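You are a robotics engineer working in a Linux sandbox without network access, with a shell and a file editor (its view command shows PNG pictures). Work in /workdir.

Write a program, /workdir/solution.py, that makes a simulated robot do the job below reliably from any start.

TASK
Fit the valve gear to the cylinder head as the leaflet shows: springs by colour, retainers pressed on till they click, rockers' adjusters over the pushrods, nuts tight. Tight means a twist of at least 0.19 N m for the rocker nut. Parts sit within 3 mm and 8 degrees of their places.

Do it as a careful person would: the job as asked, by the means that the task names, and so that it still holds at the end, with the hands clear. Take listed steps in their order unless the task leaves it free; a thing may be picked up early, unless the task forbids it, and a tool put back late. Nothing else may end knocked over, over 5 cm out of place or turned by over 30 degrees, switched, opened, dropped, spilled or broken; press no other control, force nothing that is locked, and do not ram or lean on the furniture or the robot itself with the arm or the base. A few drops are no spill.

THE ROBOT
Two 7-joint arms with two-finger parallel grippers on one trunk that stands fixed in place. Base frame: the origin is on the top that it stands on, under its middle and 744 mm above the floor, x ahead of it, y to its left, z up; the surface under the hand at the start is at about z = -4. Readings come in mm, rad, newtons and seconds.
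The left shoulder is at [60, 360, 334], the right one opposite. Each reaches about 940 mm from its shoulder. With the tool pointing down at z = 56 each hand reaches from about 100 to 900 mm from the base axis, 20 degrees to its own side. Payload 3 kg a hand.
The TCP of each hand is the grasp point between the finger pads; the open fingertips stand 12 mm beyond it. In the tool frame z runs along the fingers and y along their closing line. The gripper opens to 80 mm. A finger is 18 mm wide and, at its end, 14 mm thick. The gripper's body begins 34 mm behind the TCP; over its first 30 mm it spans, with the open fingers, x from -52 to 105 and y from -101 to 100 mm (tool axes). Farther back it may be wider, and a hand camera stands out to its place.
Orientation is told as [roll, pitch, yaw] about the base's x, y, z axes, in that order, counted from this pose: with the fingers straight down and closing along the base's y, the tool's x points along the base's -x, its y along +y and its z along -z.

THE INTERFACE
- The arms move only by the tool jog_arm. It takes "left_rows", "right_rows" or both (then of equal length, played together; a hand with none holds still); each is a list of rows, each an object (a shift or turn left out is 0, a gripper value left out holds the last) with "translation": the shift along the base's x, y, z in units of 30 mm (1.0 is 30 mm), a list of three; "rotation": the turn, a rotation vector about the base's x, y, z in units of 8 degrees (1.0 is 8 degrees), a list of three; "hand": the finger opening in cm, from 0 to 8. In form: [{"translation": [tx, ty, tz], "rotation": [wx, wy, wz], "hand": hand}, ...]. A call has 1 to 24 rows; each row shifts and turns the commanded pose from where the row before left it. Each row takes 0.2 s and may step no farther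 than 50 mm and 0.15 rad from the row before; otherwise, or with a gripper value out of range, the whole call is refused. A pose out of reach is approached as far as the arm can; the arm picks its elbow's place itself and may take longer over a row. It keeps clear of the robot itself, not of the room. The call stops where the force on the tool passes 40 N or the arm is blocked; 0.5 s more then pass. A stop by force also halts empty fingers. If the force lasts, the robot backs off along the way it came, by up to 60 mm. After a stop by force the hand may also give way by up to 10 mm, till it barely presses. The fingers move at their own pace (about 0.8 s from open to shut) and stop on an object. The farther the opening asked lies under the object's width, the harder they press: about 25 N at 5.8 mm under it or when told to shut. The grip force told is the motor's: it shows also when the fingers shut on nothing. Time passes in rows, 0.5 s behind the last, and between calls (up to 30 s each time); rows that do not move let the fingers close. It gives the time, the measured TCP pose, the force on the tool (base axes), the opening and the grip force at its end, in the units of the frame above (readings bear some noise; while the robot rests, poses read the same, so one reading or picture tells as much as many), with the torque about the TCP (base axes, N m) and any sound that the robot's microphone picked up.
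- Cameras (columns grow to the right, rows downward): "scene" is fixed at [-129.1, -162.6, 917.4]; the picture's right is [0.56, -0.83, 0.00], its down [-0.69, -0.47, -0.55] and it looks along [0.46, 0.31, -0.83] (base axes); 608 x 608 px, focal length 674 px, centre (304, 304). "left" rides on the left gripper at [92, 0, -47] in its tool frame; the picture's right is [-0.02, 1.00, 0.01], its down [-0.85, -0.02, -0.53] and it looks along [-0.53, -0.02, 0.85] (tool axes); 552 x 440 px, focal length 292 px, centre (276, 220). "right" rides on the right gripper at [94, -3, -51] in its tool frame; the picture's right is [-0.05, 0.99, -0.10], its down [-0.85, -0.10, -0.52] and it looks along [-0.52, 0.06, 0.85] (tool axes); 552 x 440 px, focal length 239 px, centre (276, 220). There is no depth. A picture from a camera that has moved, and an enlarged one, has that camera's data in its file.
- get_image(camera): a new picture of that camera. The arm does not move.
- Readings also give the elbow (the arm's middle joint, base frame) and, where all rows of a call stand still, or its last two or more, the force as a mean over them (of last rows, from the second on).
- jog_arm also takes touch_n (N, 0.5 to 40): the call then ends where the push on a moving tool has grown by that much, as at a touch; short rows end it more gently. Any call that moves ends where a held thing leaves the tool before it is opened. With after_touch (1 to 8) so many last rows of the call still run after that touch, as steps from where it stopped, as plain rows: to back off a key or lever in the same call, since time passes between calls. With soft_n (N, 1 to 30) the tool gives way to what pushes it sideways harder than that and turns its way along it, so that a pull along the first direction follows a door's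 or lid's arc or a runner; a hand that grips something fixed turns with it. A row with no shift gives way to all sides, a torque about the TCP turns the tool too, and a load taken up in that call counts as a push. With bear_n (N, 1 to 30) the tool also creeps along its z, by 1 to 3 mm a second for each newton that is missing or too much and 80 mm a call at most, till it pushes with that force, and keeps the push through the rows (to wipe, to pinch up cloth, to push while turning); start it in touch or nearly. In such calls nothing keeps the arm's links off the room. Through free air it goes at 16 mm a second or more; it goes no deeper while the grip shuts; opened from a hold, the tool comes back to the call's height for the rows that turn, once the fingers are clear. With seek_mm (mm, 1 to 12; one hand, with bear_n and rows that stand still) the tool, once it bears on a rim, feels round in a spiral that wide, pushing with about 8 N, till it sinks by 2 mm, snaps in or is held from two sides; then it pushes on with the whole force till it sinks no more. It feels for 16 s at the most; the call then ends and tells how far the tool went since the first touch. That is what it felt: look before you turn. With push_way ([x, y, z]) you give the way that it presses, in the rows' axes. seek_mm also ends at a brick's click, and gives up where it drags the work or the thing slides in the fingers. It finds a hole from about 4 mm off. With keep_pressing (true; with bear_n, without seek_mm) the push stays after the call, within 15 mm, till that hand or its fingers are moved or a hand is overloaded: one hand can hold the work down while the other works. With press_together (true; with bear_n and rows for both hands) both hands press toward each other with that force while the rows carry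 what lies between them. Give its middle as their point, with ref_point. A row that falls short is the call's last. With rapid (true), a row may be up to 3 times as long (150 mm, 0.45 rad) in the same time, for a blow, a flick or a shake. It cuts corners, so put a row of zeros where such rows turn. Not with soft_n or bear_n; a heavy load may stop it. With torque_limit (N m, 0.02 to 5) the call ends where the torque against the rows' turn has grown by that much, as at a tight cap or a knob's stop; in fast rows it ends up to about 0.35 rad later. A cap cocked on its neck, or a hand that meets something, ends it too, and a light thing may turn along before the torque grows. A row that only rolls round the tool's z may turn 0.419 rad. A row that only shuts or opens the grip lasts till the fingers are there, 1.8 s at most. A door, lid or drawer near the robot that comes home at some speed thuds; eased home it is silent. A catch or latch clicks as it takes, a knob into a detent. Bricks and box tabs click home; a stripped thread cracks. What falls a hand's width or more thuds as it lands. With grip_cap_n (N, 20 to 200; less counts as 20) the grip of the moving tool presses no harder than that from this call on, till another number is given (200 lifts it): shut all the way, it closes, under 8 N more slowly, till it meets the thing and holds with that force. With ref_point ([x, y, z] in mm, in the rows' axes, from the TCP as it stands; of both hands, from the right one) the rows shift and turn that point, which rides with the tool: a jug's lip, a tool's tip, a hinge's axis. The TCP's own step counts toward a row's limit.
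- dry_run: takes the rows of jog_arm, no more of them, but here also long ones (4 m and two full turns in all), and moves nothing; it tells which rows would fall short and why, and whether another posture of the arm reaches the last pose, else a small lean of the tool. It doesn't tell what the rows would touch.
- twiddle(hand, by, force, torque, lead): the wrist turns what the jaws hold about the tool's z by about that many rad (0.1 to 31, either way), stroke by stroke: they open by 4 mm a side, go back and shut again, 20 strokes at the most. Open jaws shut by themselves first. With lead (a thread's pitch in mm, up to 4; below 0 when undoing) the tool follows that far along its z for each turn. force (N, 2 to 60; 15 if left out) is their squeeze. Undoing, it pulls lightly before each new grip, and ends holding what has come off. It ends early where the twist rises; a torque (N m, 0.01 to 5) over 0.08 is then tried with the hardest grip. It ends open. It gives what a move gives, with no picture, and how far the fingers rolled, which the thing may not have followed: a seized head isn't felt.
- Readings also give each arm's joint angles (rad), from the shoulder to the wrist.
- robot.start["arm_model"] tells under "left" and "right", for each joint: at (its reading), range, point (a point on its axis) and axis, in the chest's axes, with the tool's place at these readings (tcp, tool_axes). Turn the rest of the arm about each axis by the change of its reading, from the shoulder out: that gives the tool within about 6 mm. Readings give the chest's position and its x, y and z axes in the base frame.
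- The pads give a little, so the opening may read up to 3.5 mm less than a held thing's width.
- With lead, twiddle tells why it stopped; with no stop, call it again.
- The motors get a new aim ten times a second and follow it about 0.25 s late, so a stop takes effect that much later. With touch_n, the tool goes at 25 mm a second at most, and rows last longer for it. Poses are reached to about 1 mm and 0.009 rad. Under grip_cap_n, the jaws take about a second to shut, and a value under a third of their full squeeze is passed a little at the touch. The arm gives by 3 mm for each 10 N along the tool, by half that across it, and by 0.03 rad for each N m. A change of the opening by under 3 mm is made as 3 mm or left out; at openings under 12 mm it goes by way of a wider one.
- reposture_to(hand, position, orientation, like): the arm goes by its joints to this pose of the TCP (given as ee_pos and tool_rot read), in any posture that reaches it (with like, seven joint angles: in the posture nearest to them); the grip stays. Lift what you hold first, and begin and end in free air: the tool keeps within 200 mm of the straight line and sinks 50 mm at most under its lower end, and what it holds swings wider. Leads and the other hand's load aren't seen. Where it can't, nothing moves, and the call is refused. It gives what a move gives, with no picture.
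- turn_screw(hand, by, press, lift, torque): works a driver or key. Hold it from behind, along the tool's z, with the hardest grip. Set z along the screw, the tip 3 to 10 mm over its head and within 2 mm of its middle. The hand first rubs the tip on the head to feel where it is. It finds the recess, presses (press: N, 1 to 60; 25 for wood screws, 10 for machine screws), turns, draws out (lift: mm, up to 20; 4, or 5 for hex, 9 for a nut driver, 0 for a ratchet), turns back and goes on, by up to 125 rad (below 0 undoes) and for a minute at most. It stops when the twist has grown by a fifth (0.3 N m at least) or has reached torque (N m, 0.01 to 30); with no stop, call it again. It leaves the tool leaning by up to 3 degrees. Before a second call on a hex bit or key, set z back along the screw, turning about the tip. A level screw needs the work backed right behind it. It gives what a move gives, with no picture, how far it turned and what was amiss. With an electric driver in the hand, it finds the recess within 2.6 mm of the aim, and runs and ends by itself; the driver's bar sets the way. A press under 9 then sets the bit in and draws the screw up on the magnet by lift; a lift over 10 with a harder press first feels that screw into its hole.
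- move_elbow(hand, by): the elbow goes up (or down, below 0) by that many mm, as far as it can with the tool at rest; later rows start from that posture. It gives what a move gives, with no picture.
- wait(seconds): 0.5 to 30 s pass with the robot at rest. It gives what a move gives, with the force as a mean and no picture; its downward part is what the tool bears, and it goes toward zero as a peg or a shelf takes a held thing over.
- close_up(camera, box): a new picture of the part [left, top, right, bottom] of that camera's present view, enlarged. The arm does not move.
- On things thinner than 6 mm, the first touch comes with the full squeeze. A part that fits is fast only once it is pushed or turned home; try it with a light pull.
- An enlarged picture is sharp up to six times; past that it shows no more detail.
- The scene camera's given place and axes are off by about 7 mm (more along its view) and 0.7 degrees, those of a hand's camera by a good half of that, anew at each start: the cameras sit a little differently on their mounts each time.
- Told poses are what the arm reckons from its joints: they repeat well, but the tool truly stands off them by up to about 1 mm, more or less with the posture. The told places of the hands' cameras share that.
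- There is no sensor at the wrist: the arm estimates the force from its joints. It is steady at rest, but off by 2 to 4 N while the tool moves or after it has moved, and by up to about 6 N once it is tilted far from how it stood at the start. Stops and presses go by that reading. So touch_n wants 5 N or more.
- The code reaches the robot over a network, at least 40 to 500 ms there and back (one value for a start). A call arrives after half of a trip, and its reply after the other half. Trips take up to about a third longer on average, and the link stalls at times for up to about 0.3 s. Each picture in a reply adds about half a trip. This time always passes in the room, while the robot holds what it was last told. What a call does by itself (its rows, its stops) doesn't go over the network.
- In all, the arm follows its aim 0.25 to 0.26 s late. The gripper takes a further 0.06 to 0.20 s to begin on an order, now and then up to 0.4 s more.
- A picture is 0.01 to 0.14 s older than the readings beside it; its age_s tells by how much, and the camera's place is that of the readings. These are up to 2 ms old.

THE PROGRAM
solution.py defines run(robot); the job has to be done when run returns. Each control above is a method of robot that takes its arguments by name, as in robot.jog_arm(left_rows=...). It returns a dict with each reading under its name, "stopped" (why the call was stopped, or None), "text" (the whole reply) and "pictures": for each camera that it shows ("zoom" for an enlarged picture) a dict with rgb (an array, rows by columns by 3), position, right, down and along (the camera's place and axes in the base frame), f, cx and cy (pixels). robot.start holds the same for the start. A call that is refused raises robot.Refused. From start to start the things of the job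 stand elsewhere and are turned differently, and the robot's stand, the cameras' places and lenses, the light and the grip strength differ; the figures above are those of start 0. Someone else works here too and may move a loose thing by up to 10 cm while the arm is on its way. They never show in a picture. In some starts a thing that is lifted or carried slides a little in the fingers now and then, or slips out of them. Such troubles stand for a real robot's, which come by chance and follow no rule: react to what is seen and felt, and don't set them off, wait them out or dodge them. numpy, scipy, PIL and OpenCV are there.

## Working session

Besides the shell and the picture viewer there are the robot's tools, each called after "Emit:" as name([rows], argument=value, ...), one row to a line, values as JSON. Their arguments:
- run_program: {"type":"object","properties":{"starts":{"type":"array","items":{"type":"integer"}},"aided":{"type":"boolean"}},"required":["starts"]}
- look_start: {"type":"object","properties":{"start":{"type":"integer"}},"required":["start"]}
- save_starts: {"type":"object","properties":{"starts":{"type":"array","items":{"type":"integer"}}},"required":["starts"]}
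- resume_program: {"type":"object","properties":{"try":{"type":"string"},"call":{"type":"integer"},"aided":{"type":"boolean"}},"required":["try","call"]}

Start 0 reads:
time_s: 0.0
left_ee_pos: [387.3, 456.4, 271.5]
left_tool_rot: [0.0, 0.0, -0.002]
left_wrist_force: [0.0, 0.0, 0.0]
left_torque: [0.0, 0.0, 0.0]
left_finger_gap: 80.2
left_grasp_force: 0.1
left_joint angles: [-0.356, -0.578, 0.072, 2.794, 0.049, 0.925, -0.326]
left_elbow: [-35.0, 317.9, 644.1]
right_ee_pos: [556.8, 56.7, 336.9]
right_tool_rot: [0.0, 0.0, 0.0]
right_wrist_force: [0.0, 0.0, 0.0]
right_torque: [0.0, 0.0, 0.0]
right_finger_gap: 80.2
right_grasp_force: 0.0
right_joint angles: [0.627, 0.305, 0.082, 1.649, -0.026, 1.189, 0.716]
right_elbow: [195.9, -253.0, 611.0]
chest position: [-0.1, -0.0, 334.1]
chest axes: [[1.0, -0.0004, 0.0], [0.0004, 1.0, 0.0], [0.0, 0.0, 1.0]]
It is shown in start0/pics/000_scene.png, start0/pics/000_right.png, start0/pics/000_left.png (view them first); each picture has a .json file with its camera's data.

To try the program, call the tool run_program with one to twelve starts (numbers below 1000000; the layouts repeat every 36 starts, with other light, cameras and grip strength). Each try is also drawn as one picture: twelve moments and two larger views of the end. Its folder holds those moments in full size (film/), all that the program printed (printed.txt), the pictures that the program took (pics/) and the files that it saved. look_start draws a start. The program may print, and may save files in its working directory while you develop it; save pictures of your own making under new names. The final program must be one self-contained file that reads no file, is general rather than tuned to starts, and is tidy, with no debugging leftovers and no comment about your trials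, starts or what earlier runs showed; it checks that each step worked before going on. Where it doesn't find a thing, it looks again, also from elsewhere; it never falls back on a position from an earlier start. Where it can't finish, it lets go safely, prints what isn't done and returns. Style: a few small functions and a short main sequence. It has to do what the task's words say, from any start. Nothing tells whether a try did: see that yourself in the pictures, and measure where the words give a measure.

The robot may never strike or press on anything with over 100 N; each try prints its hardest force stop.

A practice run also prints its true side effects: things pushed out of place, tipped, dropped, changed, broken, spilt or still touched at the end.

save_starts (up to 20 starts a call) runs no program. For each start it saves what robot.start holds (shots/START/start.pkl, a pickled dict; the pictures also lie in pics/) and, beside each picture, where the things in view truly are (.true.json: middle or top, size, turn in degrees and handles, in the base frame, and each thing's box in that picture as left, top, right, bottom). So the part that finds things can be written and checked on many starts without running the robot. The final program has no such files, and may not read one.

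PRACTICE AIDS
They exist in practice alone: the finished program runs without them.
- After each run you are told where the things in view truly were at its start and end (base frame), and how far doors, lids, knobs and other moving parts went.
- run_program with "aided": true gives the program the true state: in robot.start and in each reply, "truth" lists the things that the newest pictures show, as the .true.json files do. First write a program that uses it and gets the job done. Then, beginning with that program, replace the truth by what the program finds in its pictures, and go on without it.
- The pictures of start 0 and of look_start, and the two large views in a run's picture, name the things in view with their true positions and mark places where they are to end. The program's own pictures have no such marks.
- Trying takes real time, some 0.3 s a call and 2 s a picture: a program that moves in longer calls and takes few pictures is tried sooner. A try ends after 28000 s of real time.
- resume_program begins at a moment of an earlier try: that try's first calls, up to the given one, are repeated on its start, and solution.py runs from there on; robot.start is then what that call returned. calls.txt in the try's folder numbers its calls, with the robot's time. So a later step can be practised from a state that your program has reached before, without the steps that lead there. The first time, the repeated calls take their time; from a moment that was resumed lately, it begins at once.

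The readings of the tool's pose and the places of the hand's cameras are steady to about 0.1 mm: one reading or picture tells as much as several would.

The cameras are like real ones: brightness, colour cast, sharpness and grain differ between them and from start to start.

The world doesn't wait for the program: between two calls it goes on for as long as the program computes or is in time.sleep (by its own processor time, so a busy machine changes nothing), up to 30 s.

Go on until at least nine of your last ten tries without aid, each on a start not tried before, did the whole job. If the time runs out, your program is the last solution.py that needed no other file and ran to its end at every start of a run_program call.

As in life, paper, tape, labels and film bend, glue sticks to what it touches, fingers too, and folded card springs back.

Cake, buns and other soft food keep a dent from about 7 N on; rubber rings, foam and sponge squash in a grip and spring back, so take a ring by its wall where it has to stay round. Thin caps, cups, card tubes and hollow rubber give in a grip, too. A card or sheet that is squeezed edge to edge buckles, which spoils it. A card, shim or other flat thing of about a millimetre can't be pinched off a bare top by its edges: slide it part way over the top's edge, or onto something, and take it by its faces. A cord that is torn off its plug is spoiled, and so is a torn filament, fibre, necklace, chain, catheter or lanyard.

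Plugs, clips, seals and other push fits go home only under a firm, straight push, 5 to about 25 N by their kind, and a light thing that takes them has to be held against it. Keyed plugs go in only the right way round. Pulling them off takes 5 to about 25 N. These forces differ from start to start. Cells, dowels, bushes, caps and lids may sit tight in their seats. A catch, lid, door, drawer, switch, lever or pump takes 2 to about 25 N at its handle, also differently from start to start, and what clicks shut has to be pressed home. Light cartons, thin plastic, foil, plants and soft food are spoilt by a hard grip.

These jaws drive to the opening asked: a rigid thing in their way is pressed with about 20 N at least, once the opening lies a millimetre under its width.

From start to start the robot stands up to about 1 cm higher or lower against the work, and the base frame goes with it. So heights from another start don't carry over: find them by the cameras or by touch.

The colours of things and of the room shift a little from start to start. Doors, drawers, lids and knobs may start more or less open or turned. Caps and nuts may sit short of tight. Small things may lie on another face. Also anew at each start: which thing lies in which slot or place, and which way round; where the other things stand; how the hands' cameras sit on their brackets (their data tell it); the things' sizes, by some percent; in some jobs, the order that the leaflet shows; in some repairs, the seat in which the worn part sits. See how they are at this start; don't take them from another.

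```bash
cd /workdir; ls -laR . | head -50; cat start0/pics/*.json; nproc; free -g
```

```text
.:
total 16
drwxr-xr-x  4 agent agent 4096 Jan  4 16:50 .
drwxr-xr-x 22 root  root  4096 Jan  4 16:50 ..
drwxr-xr-x  2 agent agent 4096 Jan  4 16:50 pics
drwxr-xr-x  3 agent agent 4096 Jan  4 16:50 start0

./pics:
total 8
drwxr-xr-x 2 agent agent 4096 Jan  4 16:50 .
drwxr-xr-x 4 agent agent 4096 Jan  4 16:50 ..

./start0:
total 12
drwxr-xr-x 3 agent agent 4096 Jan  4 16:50 .
drwxr-xr-x 4 agent agent 4096 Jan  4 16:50 ..
drwxr-xr-x 2 agent agent 4096 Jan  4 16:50 pics

./start0/pics:
total 1232
drwxr-xr-x 2 agent agent   4096 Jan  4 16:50 .
drwxr-xr-x 3 agent agent   4096 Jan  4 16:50 ..
-rw-r--r-- 1 agent agent    197 Jan  1  1970 000_left.json
-rw-r--r-- 1 agent agent 311099 Jan  1  1970 000_left.png
-rw-r--r-- 1 agent agent    193 Jan  1  1970 000_right.json
-rw-r--r-- 1 agent agent 351710 Jan  1  1970 000_right.png
-rw-r--r-- 1 agent agent    197 Jan  1  1970 000_scene.json
-rw-r--r-- 1 agent agent 574226 Jan  1  1970 000_scene.png
{"position": [296.5, 456.2, 318.5], "right": [0.0272, 0.9996, -0.0083], "down": [0.8473, -0.0186, 0.5307], "along": [0.5303, -0.0215, -0.8475], "f": 292.2, "cx": 276.0, "cy": 220.0, "age_s": 0.055}{"position": [463.8, 53.7, 388.1], "right": [0.0525, 0.9934, 0.1024], "down": [0.8513, -0.0981, 0.5154], "along": [0.522, 0.0601, -0.8508], "f": 238.8, "cx": 276.0, "cy": 220.0, "age_s": 0.031}{"position": [-129.1, -162.6, 917.4], "right": [0.5596, -0.8288, 0.0], "down": [-0.6915, -0.4669, -0.5513], "along": [0.4569, 0.3085, -0.8343], "f": 674.4, "cx": 304.0, "cy": 304.0, "age_s": 0.088}2
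               total        used        free      shared  buff/cache   available
Mem:               3           0           3           0           0           3
Swap:              0           0           0
```

View /workdir/start0/pics/000_scene.png

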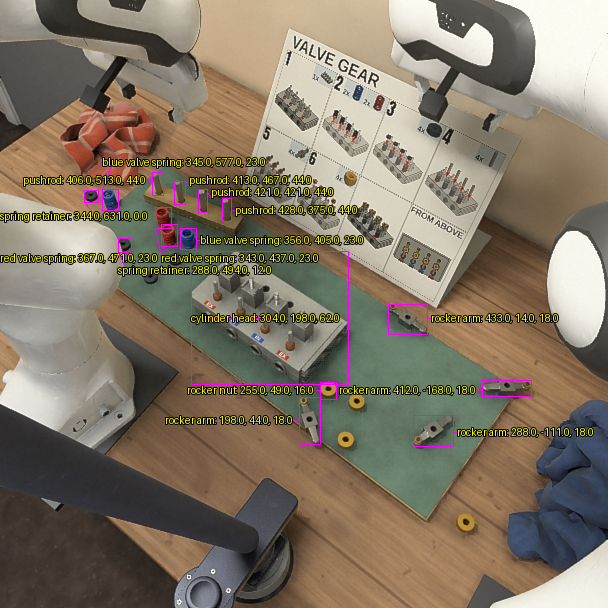

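View /workdir/start0/pics/000_right.png

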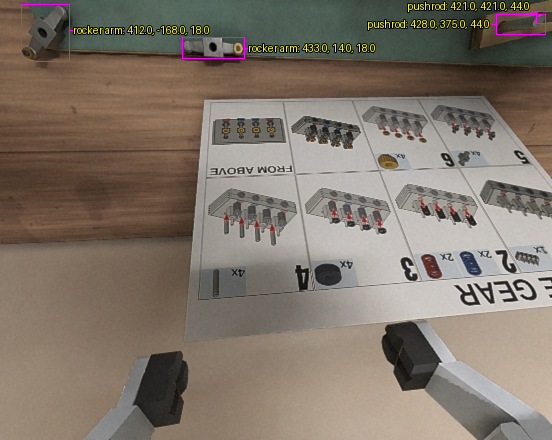

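View /workdir/start0/pics/000_left.png

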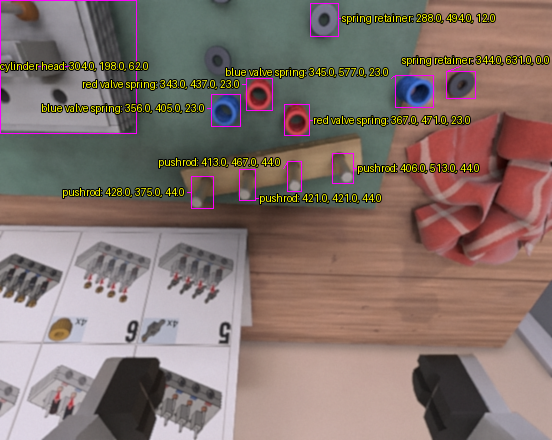

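Emit:
save_starts(starts=[0,1,2,3,4,5,6,7,8,9,10,11])

```text
shots/0: start.pkl, pics/000_scene.true.json, pics/000_right.true.json, pics/000_left.true.json
shots/1: start.pkl, pics/000_scene.true.json, pics/000_right.true.json, pics/000_left.true.json
shots/2: start.pkl, pics/000_scene.true.json, pics/000_right.true.json, pics/000_left.true.json
shots/3: start.pkl, pics/000_scene.true.json, pics/000_right.true.json, pics/000_left.true.json
shots/4: start.pkl, pics/000_scene.true.json, pics/000_right.true.json, pics/000_left.true.json
shots/5: start.pkl, pics/000_scene.true.json, pics/000_right.true.json, pics/000_left.true.json
shots/6: start.pkl, pics/000_scene.true.json, pics/000_right.true.json, pics/000_left.true.json
shots/7: start.pkl, pics/000_scene.true.json, pics/000_right.true.json, pics/000_left.true.json
shots/8: start.pkl, pics/000_scene.true.json, pics/000_right.true.json, pics/000_left.true.json
shots/9: start.pkl, pics/000_scene.true.json, pics/000_right.true.json, pics/000_left.true.json
shots/10: start.pkl, pics/000_scene.true.json, pics/000_right.true.json, pics/000_left.true.json
shots/11: start.pkl, pics/000_scene.true.json, pics/000_right.true.json, pics/000_left.true.json
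```

```bash
cd /workdir; ls -R shots | head -40; cat shots/0/pics/*.true.json; python3 -c "
import pickle
d=pickle.load(open('shots/0/start.pkl','rb'))
for k,v in d.items():
    if k!='pictures': print(k,v)
"; python3 -c "import cv2,scipy,numpy,sys;print(cv2.__version__,scipy.__version__,numpy.__version__,sys.version)"; pip list 2>/dev/null
```

```text
shots:
0
1
10
11
2
3
4
5
6
7
8
9

shots/0:
pics
start.pkl

shots/0/pics:
000_left.json
000_left.png
000_left.true.json
000_right.json
000_right.png
000_right.true.json
000_scene.json
000_scene.png
000_scene.true.json

shots/1:
pics
start.pkl

shots/1/pics:
000_left.json
000_left.png
000_left.true.json
000_right.json
000_right.png
000_right.true.json
{"time_s": 0.0, "things": [{"name": "cylinder head", "centre": [304.0, 198.0, 62.0], "size": [229.0, 118.0, 108.0], "yaw": -93.0, "tilt": 0, "foot_top_z": [7.0, 116.0], "box": [0, 0, 136, 133]}, {"name": "red valve spring", "centre": [343.0, 437.0, 23.0], "size": [22.0, 22.0, 32.0], "yaw": 136.0, "tilt": 0, "foot_top_z": [8.0, 39.0], "box": [246, 78, 272, 110]}, {"name": "pushrod", "centre": [428.0, 375.0, 44.0], "size": [11.0, 11.0, 61.0], "yaw": -155.0, "tilt": 0, "foot_top_z": [13.0, 75.0], "box": [191, 176, 213, 208]}, {"name": "rocker arm", "centre": [433.0, 14.0, 18.0], "size": [19.0, 73.0, 21.0], "yaw": -5.0, "tilt": 0, "foot_top_z": [8.0, 29.0]}, {"name": "blue valve spring", "centre": [345.0, 577.0, 23.0], "size": [22.0, 22.0, 32.0], "yaw": 102.0, "tilt": 0, "foot_top_z": [7.0, 39.0], "box": [395, 75, 433, 107]}, {"name": "pushrod", "centre": [421.0, 421.0, 44.0], "size": [11.0, 11.0, 61.0], "yaw": -40.0, "tilt": 0, "foot_top_z": [13.0, 75.0], "box": [239, 169, 255, 200]}, {"name": "rocker arm", "centre": [288.0, -111.0, 18.0], "size": [19.0, 73.0, 21.0], "yaw": 70.0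, "tilt": 0, "foot_top_z": [8.0, 29.0]}, {"name": "blue valve spring", "centre": [356.0, 405.0, 23.0], "size": [22.0, 22.0, 32.0], "yaw": 26.0, "tilt": 0, "foot_top_z": [8.0, 39.0], "box": [211, 94, 240, 126]}, {"name": "pushrod", "centre": [413.0, 467.0, 44.0], "size": [11.0, 11.0, 61.0], "yaw": 107.0, "tilt": 0, "foot_top_z": [13.0, 75.0], "box": [287, 161, 301, 191]}, {"name": "rocker arm", "centre": [198.0, 44.0, 18.0], "size": [19.0, 73.0, 21.0], "yaw": -38.0, "tilt": 0, "foot_top_z": [8.0, 29.0]}, {"name": "red valve spring", "centre": [367.0, 471.0, 23.0], "size": [22.0, 22.0, 32.0], "yaw": -150.0, "tilt": 0, "foot_top_z": [8.0, 39.0], "box": [284, 104, 309, 135]}, {"name": "pushrod", "centre": [406.0, 513.0, 44.0], "size": [11.0, 11.0, 61.0], "yaw": 33.0, "tilt": 0, "foot_top_z": [13.0, 75.0], "box": [332, 153, 353, 183]}, {"name": "rocker arm", "centre": [412.0, -168.0, 18.0], "size": [19.0, 73.0, 21.0], "yaw": -144.0, "tilt": 0, "foot_top_z": [8.0, 29.0]}, {"name": "spring retainer", "centre": [344.0, 631.0, 0.0], "size": [23.0, 23.0, 8.0], "yaw": -122.0, "tilt": 0, "foot_top_z": [-4.0, 5.0], "box": [446, 71, 475, 98]}, {"name": "rocker nut", "centre": [255.0, 49.0, 16.0], "size": [23.0, 23.0, 17.0], "yaw": -142.0, "tilt": 0, "foot_top_z": [8.0, 24.0]}, {"name": "spring retainer", "centre": [288.0, 494.0, 12.0], "size": [23.0, 23.0, 8.0], "yaw": -97.0, "tilt": 0, "foot_top_z": [8.0, 16.0], "box": [310, 3, 338, 36]}]}{"time_s": 0.0, "things": [{"name": "cylinder head", "centre": [304.0, 198.0, 62.0], "size": [229.0, 118.0, 108.0], "yaw": -93.0, "tilt": 0, "foot_top_z": [7.0, 116.0]}, {"name": "red valve spring", "centre": [343.0, 437.0, 23.0], "size": [22.0, 22.0, 32.0], "yaw": 136.0, "tilt": 0, "foot_top_z": [8.0, 39.0]}, {"name": "pushrod", "centre": [428.0, 375.0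, 44.0], "size": [11.0, 11.0, 61.0], "yaw": -155.0, "tilt": 0, "foot_top_z": [13.0, 75.0], "box": [496, 14, 545, 34]}, {"name": "rocker arm", "centre": [433.0, 14.0, 18.0], "size": [19.0, 73.0, 21.0], "yaw": -5.0, "tilt": 0, "foot_top_z": [8.0, 29.0], "box": [182, 37, 244, 58]}, {"name": "blue valve spring", "centre": [345.0, 577.0, 23.0], "size": [22.0, 22.0, 32.0], "yaw": 102.0, "tilt": 0, "foot_top_z": [7.0, 39.0]}, {"name": "pushrod", "centre": [421.0, 421.0, 44.0], "size": [11.0, 11.0, 61.0], "yaw": -40.0, "tilt": 0, "foot_top_z": [13.0, 75.0], "box": [536, 11, 552, 23]}, {"name": "rocker arm", "centre": [288.0, -111.0, 18.0], "size": [19.0, 73.0, 21.0], "yaw": 70.0, "tilt": 0, "foot_top_z": [8.0, 29.0]}, {"name": "blue valve spring", "centre": [356.0, 405.0, 23.0], "size": [22.0, 22.0, 32.0], "yaw": 26.0, "tilt": 0, "foot_top_z": [8.0, 39.0]}, {"name": "pushrod", "centre": [413.0, 467.0, 44.0], "size": [11.0, 11.0, 61.0], "yaw": 107.0, "tilt": 0, "foot_top_z": [13.0, 75.0]}, {"name": "rocker arm", "centre": [198.0, 44.0, 18.0], "size": [19.0, 73.0, 21.0], "yaw": -38.0, "tilt": 0, "foot_top_z": [8.0, 29.0]}, {"name": "red valve spring", "centre": [367.0, 471.0, 23.0], "size": [22.0, 22.0, 32.0], "yaw": -150.0, "tilt": 0, "foot_top_z": [8.0, 39.0]}, {"name": "pushrod", "centre": [406.0, 513.0, 44.0], "size": [11.0, 11.0, 61.0], "yaw": 33.0, "tilt": 0, "foot_top_z": [13.0, 75.0]}, {"name": "rocker arm", "centre": [412.0, -168.0, 18.0], "size": [19.0, 73.0, 21.0], "yaw": -144.0, "tilt": 0, "foot_top_z": [8.0, 29.0], "box": [21, 4, 69, 61]}, {"name": "spring retainer", "centre": [344.0, 631.0, 0.0], "size": [23.0, 23.0, 8.0], "yaw": -122.0, "tilt": 0, "foot_top_z": [-4.0, 5.0]}, {"name": "rocker nut", "centre": [255.0, 49.0, 16.0], "size": [23.0, 23.0, 17.0], "yaw": -142.0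, "tilt": 0, "foot_top_z": [8.0, 24.0]}, {"name": "spring retainer", "centre": [288.0, 494.0, 12.0], "size": [23.0, 23.0, 8.0], "yaw": -97.0, "tilt": 0, "foot_top_z": [8.0, 16.0]}]}{"time_s": 0.0, "things": [{"name": "cylinder head", "centre": [304.0, 198.0, 62.0], "size": [229.0, 118.0, 108.0], "yaw": -93.0, "tilt": 0, "foot_top_z": [7.0, 116.0], "box": [191, 251, 348, 384]}, {"name": "red valve spring", "centre": [343.0, 437.0, 23.0], "size": [22.0, 22.0, 32.0], "yaw": 136.0, "tilt": 0, "foot_top_z": [8.0, 39.0], "box": [161, 224, 177, 246]}, {"name": "pushrod", "centre": [428.0, 375.0, 44.0], "size": [11.0, 11.0, 61.0], "yaw": -155.0, "tilt": 0, "foot_top_z": [13.0, 75.0], "box": [222, 198, 231, 221]}, {"name": "rocker arm", "centre": [433.0, 14.0, 18.0], "size": [19.0, 73.0, 21.0], "yaw": -5.0, "tilt": 0, "foot_top_z": [8.0, 29.0], "box": [388, 304, 427, 334]}, {"name": "blue valve spring", "centre": [345.0, 577.0, 23.0], "size": [22.0, 22.0, 32.0], "yaw": 102.0, "tilt": 0, "foot_top_z": [7.0, 39.0], "box": [102, 189, 118, 210]}, {"name": "pushrod", "centre": [421.0, 421.0, 44.0], "size": [11.0, 11.0, 61.0], "yaw": -40.0, "tilt": 0, "foot_top_z": [13.0, 75.0], "box": [198, 189, 207, 212]}, {"name": "rocker arm", "centre": [288.0, -111.0, 18.0], "size": [19.0, 73.0, 21.0], "yaw": 70.0, "tilt": 0, "foot_top_z": [8.0, 29.0], "box": [413, 415, 453, 446]}, {"name": "blue valve spring", "centre": [356.0, 405.0, 23.0], "size": [22.0, 22.0, 32.0], "yaw": 26.0, "tilt": 0, "foot_top_z": [8.0, 39.0], "box": [180, 228, 196, 249]}, {"name": "pushrod", "centre": [413.0, 467.0, 44.0], "size": [11.0, 11.0, 61.0], "yaw": 107.0, "tilt": 0, "foot_top_z": [13.0, 75.0], "box": [174, 181, 185, 204]}, {"name": "rocker arm", "centre": [198.0, 44.0, 18.0], "size": [19.0, 73.0, 21.0], "yaw":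 -38.0, "tilt": 0, "foot_top_z": [8.0, 29.0], "box": [299, 397, 320, 444]}, {"name": "red valve spring", "centre": [367.0, 471.0, 23.0], "size": [22.0, 22.0, 32.0], "yaw": -150.0, "tilt": 0, "foot_top_z": [8.0, 39.0], "box": [155, 207, 171, 228]}, {"name": "pushrod", "centre": [406.0, 513.0, 44.0], "size": [11.0, 11.0, 61.0], "yaw": 33.0, "tilt": 0, "foot_top_z": [13.0, 75.0], "box": [152, 172, 163, 195]}, {"name": "rocker arm", "centre": [412.0, -168.0, 18.0], "size": [19.0, 73.0, 21.0], "yaw": -144.0, "tilt": 0, "foot_top_z": [8.0, 29.0], "box": [482, 380, 531, 396]}, {"name": "spring retainer", "centre": [344.0, 631.0, 0.0], "size": [23.0, 23.0, 8.0], "yaw": -122.0, "tilt": 0, "foot_top_z": [-4.0, 5.0], "box": [84, 190, 98, 202]}, {"name": "rocker nut", "centre": [255.0, 49.0, 16.0], "size": [23.0, 23.0, 17.0], "yaw": -142.0, "tilt": 0, "foot_top_z": [8.0, 24.0], "box": [320, 382, 336, 399]}, {"name": "spring retainer", "centre": [288.0, 494.0, 12.0], "size": [23.0, 23.0, 8.0], "yaw": -97.0, "tilt": 0, "foot_top_z": [8.0, 16.0], "box": [118, 238, 131, 252]}]}stopped None
text time_s: 0.0
left_ee_pos: [387.3, 456.4, 271.5]
left_tool_rot: [0.0, 0.0, -0.002]
left_wrist_force: [0.0, 0.0, 0.0]
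left_torque: [0.0, 0.0, 0.0]
left_finger_gap: 80.2
left_grasp_force: 0.1
left_joint angles: [-0.356, -0.578, 0.072, 2.794, 0.049, 0.925, -0.326]
left_elbow: [-35.0, 317.9, 644.1]
right_ee_pos: [556.8, 56.7, 336.9]
right_tool_rot: [0.0, 0.0, 0.0]
right_wrist_force: [0.0, 0.0, 0.0]
right_torque: [0.0, 0.0, 0.0]
right_finger_gap: 80.2
right_grasp_force: 0.0
right_joint angles: [0.627, 0.305, 0.082, 1.649, -0.026, 1.189, 0.716]
right_elbow: [195.9, -253.0, 611.0]
chest position: [-0.1, -0.0, 334.1]
chest axes: [[1.0, -0.0004, 0.0], [0.0004, 1.0, 0.0], [0.0, 0.0, 1.0]]
time_s 0.0
left_ee_pos [387.3, 456.4, 271.5]
left_tool_rot [0.0, 0.0, -0.002]
left_wrist_force [0.0, 0.0, 0.0]
left_torque [0.0, 0.0, 0.0]
left_finger_gap 80.2
left_grasp_force 0.1
left_joint angles [-0.356, -0.578, 0.072, 2.794, 0.049, 0.925, -0.326]
left_elbow [-35.0, 317.9, 644.1]
right_ee_pos [556.8, 56.7, 336.9]
right_tool_rot [0.0, 0.0, 0.0]
right_wrist_force [0.0, 0.0, 0.0]
right_torque [0.0, 0.0, 0.0]
right_finger_gap 80.2
right_grasp_force 0.0
right_joint angles [0.627, 0.305, 0.082, 1.649, -0.026, 1.189, 0.716]
right_elbow [195.9, -253.0, 611.0]
chest position [-0.1, -0.0, 334.1]
chest axes [[1.0, -0.0004, 0.0], [0.0004, 1.0, 0.0], [0.0, 0.0, 1.0]]
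arm_model {'left': {'at': [-0.35535, -0.57788, 0.07103, 2.79357, 0.04817, 0.92485, -0.32568], 'range': [[-2.86234, 2.86234], [-1.72788, 1.72788], [-2.86234, 2.86234], [0.10472, 3.03687], [-2.86234, 2.86234], [-0.57596, 3.12414], [-3.64774, 2.07694]], 'point': [[60.0, 360.0, 0.0], [60.0, 360.0, 0.0], [-101.8, 299.9, 264.7], [-35.2, 318.4, 309.7], [303.8, 428.5, 144.5], [303.8, 428.5, 144.5], [387.2, 456.6, 37.5]], 'axis': [[0.0, 0.0, -1.0], [-0.348, 0.9375, 0.0], [0.5121, 0.1901, -0.8376], [-0.2914, 0.9558, 0.0387], [-0.757, -0.2552, 0.6016], [-0.3193, 0.9477, 0.0002], [-0.0004, -0.0004, 1.0]], 'slides': [False, False, False, False, False, False, False], 'tcp': [387.2, 456.6, -62.5], 'tool_axes': [[-1.0, 0.0007, -0.0004], [0.0007, 1.0, 0.0004], [0.0004, 0.0004, -1.0]]}, 'right': {'at': [0.62657, 0.30543, 0.08186, 1.64881, -0.02653, 1.18787, 0.71506], 'range': [[-2.86234, 2.86234], [-1.72788, 1.72788], [-2.86234, 2.86234], [0.10472, 3.03687], [-2.86234, 2.86234], [-0.57596, 3.12414], [-3.64774, 2.07694]], 'point': [[60.0, -360.0, 0.0], [60.0, -360.0, 0.0], [137.0, -304.3, 301.4], [196.5, -252.8, 276.7], [490.3, -0.9, 210.0], [490.3, -0.9, 210.0], [556.9, 56.8, 103.0]], 'axis': [[0.0, 0.0, 1.0], [-0.5864, 0.81, 0.0], [0.2435, 0.1763, 0.9537], [-0.6476, 0.7616, 0.0246], [0.7009, 0.608, -0.373], [-0.6553, 0.7554, -0.0001], [0.0005, 0.0004, -1.0]], 'slides': [False, False, False, False, False, False, False], 'tcp': [556.9, 56.9, 3.0], 'tool_axes': [[-1.0, 0.0004, -0.0005], [0.0004, 1.0, 0.0004], [0.0005, 0.0004, -1.0]]}}
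4.12.0 1.16.1 2.3.5 3.13.15 (main, Aug  5 2026, 12:25:43) [GCC 15.3.0]
```

```bash
cd /workdir; mkdir -p view; python3 -c "
from PIL import Image
for g in range(3):
    W=Image.new('RGB',(608*2,608*2))
    for i in range(4):
        W.paste(Image.open(f'shots/{g*4+i}/pics/000_scene.png'),(608*(i%2),608*(i//2)))
    W.save(f'view/s{g}.png')
import json,pickle
for s in range(12):
    d=json.load(open(f'shots/{s}/pics/000_scene.true.json'))
    p=pickle.load(open(f'shots/{s}/start.pkl','rb'))
    print('---',s,p['left_ee_pos'],p['right_ee_pos'],p['chest position'],[ (k,round(v['f'])) for k,v in p['pictures'].items()],p['pictures']['scene']['position'])
    for t in sorted(d['things'],key=lambda t:t['name']):
        if s<4 or t['name']=='cylinder head': print(t['name'],t['centre'],t['size'],t['yaw'],t['tilt'],t['foot_top_z'])
"
```

```text
--- 0 [387.3, 456.4, 271.5] [556.8, 56.7, 336.9] [-0.1, -0.0, 334.1] [('scene', 674), ('right', 239), ('left', 292)] [-129.1 -162.6  917.4]
blue valve spring [345.0, 577.0, 23.0] [22.0, 22.0, 32.0] 102.0 0 [7.0, 39.0]
blue valve spring [356.0, 405.0, 23.0] [22.0, 22.0, 32.0] 26.0 0 [8.0, 39.0]
cylinder head [304.0, 198.0, 62.0] [229.0, 118.0, 108.0] -93.0 0 [7.0, 116.0]
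pushrod [428.0, 375.0, 44.0] [11.0, 11.0, 61.0] -155.0 0 [13.0, 75.0]
pushrod [421.0, 421.0, 44.0] [11.0, 11.0, 61.0] -40.0 0 [13.0, 75.0]
pushrod [413.0, 467.0, 44.0] [11.0, 11.0, 61.0] 107.0 0 [13.0, 75.0]
pushrod [406.0, 513.0, 44.0] [11.0, 11.0, 61.0] 33.0 0 [13.0, 75.0]
red valve spring [343.0, 437.0, 23.0] [22.0, 22.0, 32.0] 136.0 0 [8.0, 39.0]
red valve spring [367.0, 471.0, 23.0] [22.0, 22.0, 32.0] -150.0 0 [8.0, 39.0]
rocker arm [433.0, 14.0, 18.0] [19.0, 73.0, 21.0] -5.0 0 [8.0, 29.0]
rocker arm [288.0, -111.0, 18.0] [19.0, 73.0, 21.0] 70.0 0 [8.0, 29.0]
rocker arm [198.0, 44.0, 18.0] [19.0, 73.0, 21.0] -38.0 0 [8.0, 29.0]
rocker arm [412.0, -168.0, 18.0] [19.0, 73.0, 21.0] -144.0 0 [8.0, 29.0]
rocker nut [255.0, 49.0, 16.0] [23.0, 23.0, 17.0] -142.0 0 [8.0, 24.0]
spring retainer [344.0, 631.0, 0.0] [23.0, 23.0, 8.0] -122.0 0 [-4.0, 5.0]
spring retainer [288.0, 494.0, 12.0] [23.0, 23.0, 8.0] -97.0 0 [8.0, 16.0]
--- 1 [532.6, 378.5, 276.2] [554.0, -50.3, 266.5] [-0.1, 0.1, 333.9] [('scene', 602), ('right', 277), ('left', 237)] [-183.2 -327.5  825.7]
blue valve spring [381.0, 445.0, 22.0] [25.0, 25.0, 35.0] 144.0 0 [4.0, 39.0]
blue valve spring [333.0, 310.0, 22.0] [25.0, 25.0, 35.0] -49.0 0 [4.0, 39.0]
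cylinder head [298.0, 130.0, 64.0] [253.0, 131.0, 119.0] -92.0 0 [4.0, 123.0]
pushrod [418.0, 289.0, 44.0] [12.0, 12.0, 68.0] 63.0 0 [10.0, 78.0]
pushrod [422.0, 340.0, 44.0] [12.0, 12.0, 68.0] 93.0 0 [10.0, 78.0]
pushrod [425.0, 391.0, 44.0] [12.0, 12.0, 68.0] 159.0 0 [10.0, 78.0]
pushrod [429.0, 443.0, 44.0] [12.0, 12.0, 68.0] -97.0 0 [10.0, 78.0]
red valve spring [367.0, 331.0, 22.0] [25.0, 25.0, 35.0] 103.0 0 [4.0, 39.0]
red valve spring [322.0, 382.0, 22.0] [25.0, 25.0, 35.0] -19.0 0 [4.0, 39.0]
rocker arm [175.0, 109.0, 5.0] [21.0, 81.0, 24.0] 3.0 0 [-7.0, 17.0]
rocker arm [406.0, 149.0, 16.0] [21.0, 81.0, 24.0] -4.0 0 [4.0, 28.0]
rocker arm [305.0, -121.0, 16.0] [21.0, 81.0, 24.0] 159.0 0 [4.0, 28.0]
rocker arm [168.0, -192.0, 9.0] [21.0, 81.0, 24.0] -38.0 35 [-8.0, 27.0]
rocker nut [248.0, -33.0, 13.0] [26.0, 26.0, 19.0] -160.0 0 [4.0, 23.0]
spring retainer [171.0, 431.0, -2.0] [26.0, 26.0, 9.0] 125.0 0 [-7.0, 2.0]
spring retainer [261.0, 404.0, 9.0] [26.0, 26.0, 9.0] 119.0 0 [4.0, 13.0]
--- 2 [458.5, 471.6, 375.5] [615.7, -34.5, 376.5] [0.2, 0.0, 333.9] [('scene', 542), ('right', 282), ('left', 266)] [  22.7  134.9 1104.5]
blue valve spring [313.0, 508.0, 28.0] [25.0, 25.0, 35.0] -68.0 0 [11.0, 45.0]
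blue valve spring [311.0, 362.0, 28.0] [25.0, 25.0, 35.0] 151.0 0 [11.0, 45.0]
cylinder head [287.0, 134.0, 70.0] [251.0, 130.0, 119.0] -91.0 0 [11.0, 129.0]
pushrod [404.0, 359.0, 50.0] [12.0, 12.0, 67.0] 33.0 0 [17.0, 84.0]
pushrod [391.0, 408.0, 50.0] [12.0, 12.0, 67.0] -177.0 0 [17.0, 84.0]
pushrod [377.0, 457.0, 50.0] [12.0, 12.0, 67.0] 176.0 0 [17.0, 84.0]
pushrod [364.0, 507.0, 50.0] [12.0, 12.0, 67.0] 13.0 0 [17.0, 84.0]
red valve spring [310.0, 309.0, 28.0] [25.0, 25.0, 35.0] 1.0 0 [11.0, 45.0]
red valve spring [306.0, 433.0, 28.0] [25.0, 25.0, 35.0] -59.0 0 [11.0, 45.0]
rocker arm [152.0, -37.0, 9.0] [20.0, 80.0, 24.0] 11.0 90 [-1.0, 19.0]
rocker arm [352.0, -102.0, 22.0] [20.0, 80.0, 24.0] -75.0 0 [11.0, 34.0]
rocker arm [382.0, -48.0, 22.0] [20.0, 80.0, 24.0] -66.0 0 [11.0, 34.0]
rocker arm [198.0, -244.0, 22.0] [20.0, 80.0, 24.0] 66.0 0 [11.0, 34.0]
rocker nut [290.0, -69.0, 20.0] [26.0, 26.0, 18.0] -40.0 0 [11.0, 29.0]
spring retainer [193.0, 529.0, 15.0] [26.0, 26.0, 9.0] 88.0 0 [11.0, 20.0]
spring retainer [180.0, 446.0, 15.0] [26.0, 26.0, 9.0] 55.0 0 [11.0, 20.0]
--- 3 [618.2, 296.8, 328.4] [514.2, -110.9, 369.7] [0.0, -0.1, 334.0] [('scene', 601), ('right', 252), ('left', 270)] [ 49.4 755.5 734.8]
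blue valve spring [376.0, 371.0, 27.0] [24.0, 24.0, 34.0] 153.0 0 [10.0, 44.0]
blue valve spring [344.0, 266.0, 27.0] [24.0, 24.0, 34.0] -74.0 0 [10.0, 44.0]
cylinder head [284.0, 94.0, 67.0] [243.0, 126.0, 115.0] -26.0 0 [10.0, 125.0]
pushrod [421.0, 279.0, 48.0] [12.0, 12.0, 65.0] -139.0 0 [16.0, 81.0]
pushrod [437.0, 326.0, 48.0] [12.0, 12.0, 65.0] 5.0 0 [16.0, 81.0]
pushrod [452.0, 373.0, 48.0] [12.0, 12.0, 65.0] 52.0 0 [16.0, 81.0]
pushrod [468.0, 420.0, 48.0] [12.0, 12.0, 65.0] -132.0 0 [16.0, 81.0]
red valve spring [386.0, 333.0, 27.0] [24.0, 24.0, 34.0] 30.0 0 [10.0, 44.0]
red valve spring [373.0, 407.0, 27.0] [24.0, 24.0, 34.0] 171.0 0 [10.0, 44.0]
rocker arm [430.0, -205.0, 10.0] [20.0, 78.0, 23.0] 13.0 0 [-2.0, 21.0]
rocker arm [144.0, -17.0, 11.0] [20.0, 78.0, 23.0] -97.0 5 [-4.0, 25.0]
rocker arm [340.0, -93.0, 21.0] [20.0, 78.0, 23.0] 51.0 0 [10.0, 33.0]
rocker arm [317.0, -317.0, 11.0] [20.0, 78.0, 23.0] 145.0 85 [-7.0, 29.0]
rocker nut [176.0, -95.0, 19.0] [25.0, 25.0, 18.0] 73.0 0 [10.0, 28.0]
spring retainer [285.0, 487.0, 10.0] [25.0, 25.0, 9.0] -9.0 47 [-2.0, 23.0]
spring retainer [318.0, 432.0, 14.0] [25.0, 25.0, 9.0] -110.0 0 [10.0, 19.0]
--- 4 [497.8, 243.3, 293.9] [544.1, -178.8, 318.6] [0.2, -0.2, 334.1] [('scene', 677), ('right', 269), ('left', 291)] [ 52.8 725.8 847. ]
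cylinder head [293.0, 71.0, 65.0] [240.0, 124.0, 113.0] -91.0 0 [9.0, 122.0]
--- 5 [552.7, 329.5, 285.5] [521.7, -155.6, 275.7] [-0.0, -0.3, 334.0] [('scene', 751), ('right', 235), ('left', 268)] [104.1 730.8 809.7]
cylinder head [341.0, 120.0, 71.0] [265.0, 137.0, 125.0] -102.0 0 [9.0, 134.0]
--- 6 [556.9, -50.2, 344.8] [482.3, -469.1, 281.6] [-0.1, 0.0, 334.0] [('scene', 611), ('right', 278), ('left', 279)] [-225.2  145.3  841.3]
cylinder head [283.0, -123.0, 70.0] [265.0, 137.0, 125.0] -76.0 0 [8.0, 132.0]
--- 7 [469.2, 480.0, 359.1] [549.2, 96.5, 366.9] [-0.0, 0.0, 334.1] [('scene', 670), ('right', 278), ('left', 253)] [ 25.7 633.3 886.3]
cylinder head [327.0, 217.0, 63.0] [228.0, 118.0, 107.0] -94.0 0 [9.0, 117.0]
--- 8 [501.7, 185.8, 372.9] [546.1, -302.1, 330.1] [0.0, 0.0, 333.9] [('scene', 595), ('right', 283), ('left', 249)] [  47.2  -90.  1046.7]
cylinder head [296.0, 40.0, 73.0] [262.0, 135.0, 124.0] -94.0 0 [11.0, 135.0]
--- 9 [643.1, -10.9, 296.6] [457.2, -437.9, 319.8] [-0.0, 0.1, 334.0] [('scene', 664), ('right', 282), ('left', 268)] [ -21.1 -744.6  729.9]
cylinder head [308.0, -119.0, 69.0] [261.0, 135.0, 123.0] -80.0 0 [7.0, 130.0]
--- 10 [527.3, 247.6, 292.2] [580.4, -226.7, 353.1] [-0.2, -0.1, 334.0] [('scene', 584), ('right', 255), ('left', 277)] [  17.5  -87.4 1082.1]
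cylinder head [264.0, 85.0, 69.0] [257.0, 133.0, 121.0] -88.0 0 [8.0, 130.0]
--- 11 [540.6, 371.1, 367.0] [527.2, -66.1, 315.1] [-0.1, 0.0, 334.2] [('scene', 623), ('right', 247), ('left', 238)] [ 69.8 717.1 782.5]
cylinder head [263.0, 110.0, 73.0] [263.0, 136.0, 124.0] -90.0 0 [11.0, 135.0]
```

View /workdir/view/s0.png

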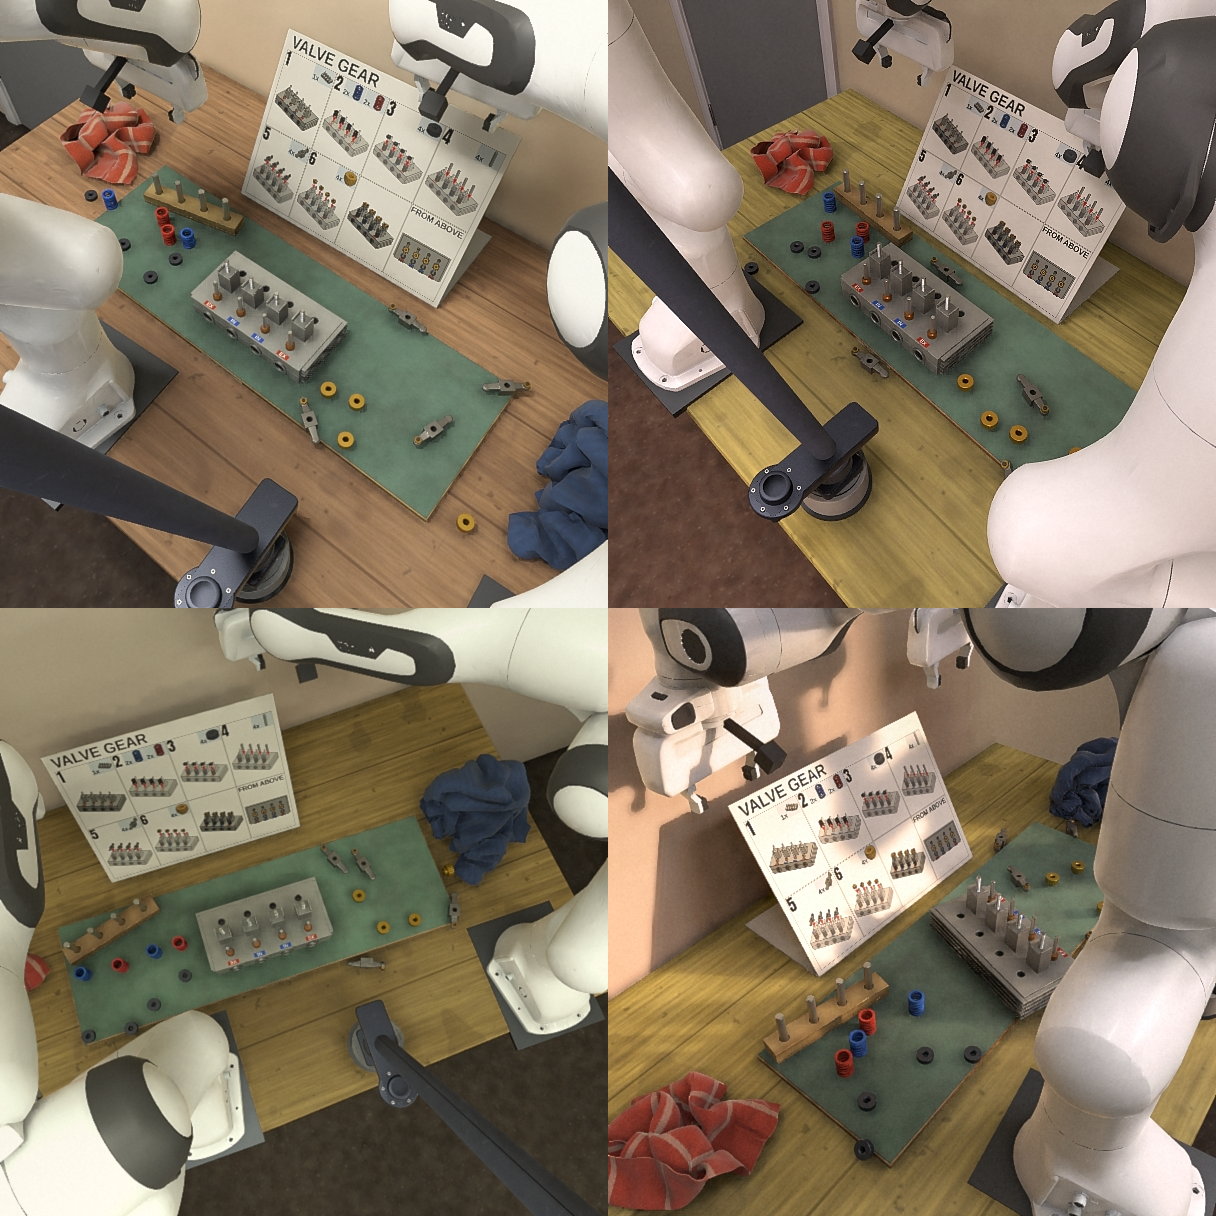

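View /workdir/view/s1.png

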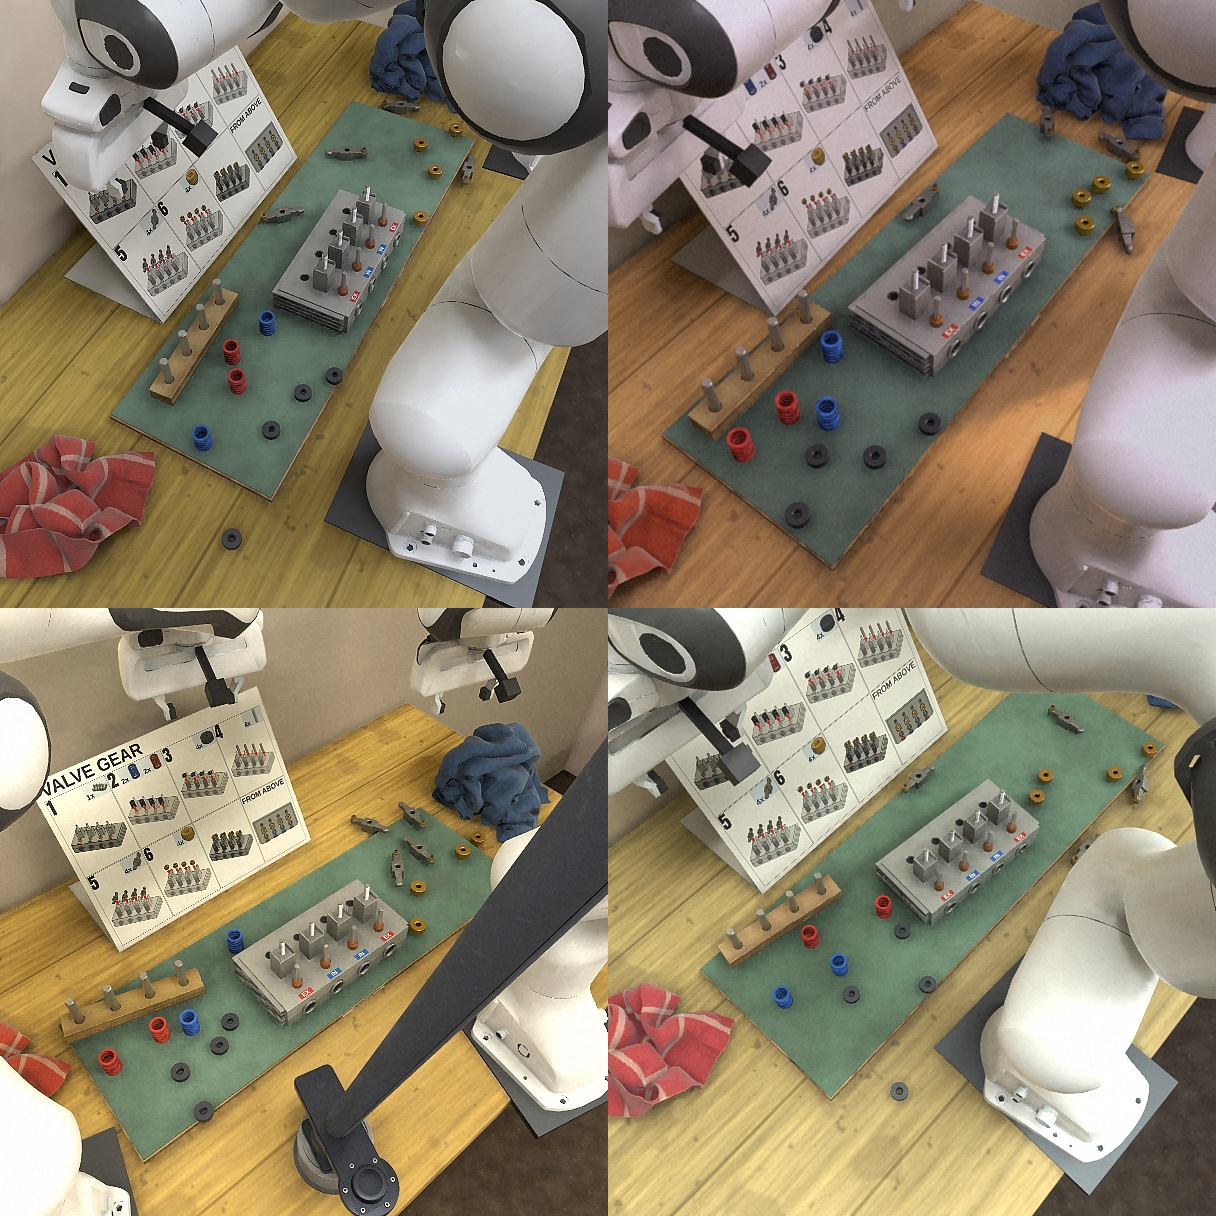

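Emit:
save_starts(starts=[12,13,14,15,16,17,18,19,20,21,22,23,24,25,26,27,28,29,30,31])

```text
shots/12: start.pkl, pics/000_scene.true.json, pics/000_right.true.json, pics/000_left.true.json
shots/13: start.pkl, pics/000_scene.true.json, pics/000_right.true.json, pics/000_left.true.json
shots/14: start.pkl, pics/000_scene.true.json, pics/000_right.true.json, pics/000_left.true.json
shots/15: start.pkl, pics/000_scene.true.json, pics/000_right.true.json, pics/000_left.true.json
shots/16: start.pkl, pics/000_scene.true.json, pics/000_right.true.json, pics/000_left.true.json
shots/17: start.pkl, pics/000_scene.true.json, pics/000_right.true.json, pics/000_left.true.json
shots/18: start.pkl, pics/000_scene.true.json, pics/000_right.true.json, pics/000_left.true.json
shots/19: start.pkl, pics/000_scene.true.json, pics/000_right.true.json, pics/000_left.true.json
shots/20: start.pkl, pics/000_scene.true.json, pics/000_right.true.json, pics/000_left.true.json
shots/21: start.pkl, pics/000_scene.true.json, pics/000_right.true.json, pics/000_left.true.json
shots/22: start.pkl, pics/000_scene.true.json, pics/000_right.true.json, pics/000_left.true.json
shots/23: start.pkl, pics/000_scene.true.json, pics/000_right.true.json, pics/000_left.true.json
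shots/24: start.pkl, pics/000_scene.true.json, pics/000_right.true.json, pics/000_left.true.json
shots/25: start.pkl, pics/000_scene.true.json, pics/000_right.true.json, pics/000_left.true.json
shots/26: start.pkl, pics/000_scene.true.json, pics/000_right.true.json, pics/000_left.true.json
shots/27: start.pkl, pics/000_scene.true.json, pics/000_right.true.json, pics/000_left.true.json
shots/28: start.pkl, pics/000_scene.true.json, pics/000_right.true.json, pics/000_left.true.json
shots/29: start.pkl, pics/000_scene.true.json, pics/000_right.true.json, pics/000_left.true.json
shots/30: start.pkl, pics/000_scene.true.json, pics/000_right.true.json, pics/000_left.true.json
shots/31: start.pkl, pics/000_scene.true.json, pics/000_right.true.json, pics/000_left.true.json
```

Emit:
save_starts(starts=[32,33,34,35,36,37,38,39,72,73])

```text
shots/32: start.pkl, pics/000_scene.true.json, pics/000_right.true.json, pics/000_left.true.json
shots/33: start.pkl, pics/000_scene.true.json, pics/000_right.true.json, pics/000_left.true.json
shots/34: start.pkl, pics/000_scene.true.json, pics/000_right.true.json, pics/000_left.true.json
shots/35: start.pkl, pics/000_scene.true.json, pics/000_right.true.json, pics/000_left.true.json
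shots/36: start.pkl, pics/000_scene.true.json, pics/000_right.true.json, pics/000_left.true.json
shots/37: start.pkl, pics/000_scene.true.json, pics/000_right.true.json, pics/000_left.true.json
shots/38: start.pkl, pics/000_scene.true.json, pics/000_right.true.json, pics/000_left.true.json
shots/39: start.pkl, pics/000_scene.true.json, pics/000_right.true.json, pics/000_left.true.json
shots/72: start.pkl, pics/000_scene.true.json, pics/000_right.true.json, pics/000_left.true.json
shots/73: start.pkl, pics/000_scene.true.json, pics/000_right.true.json, pics/000_left.true.json
```

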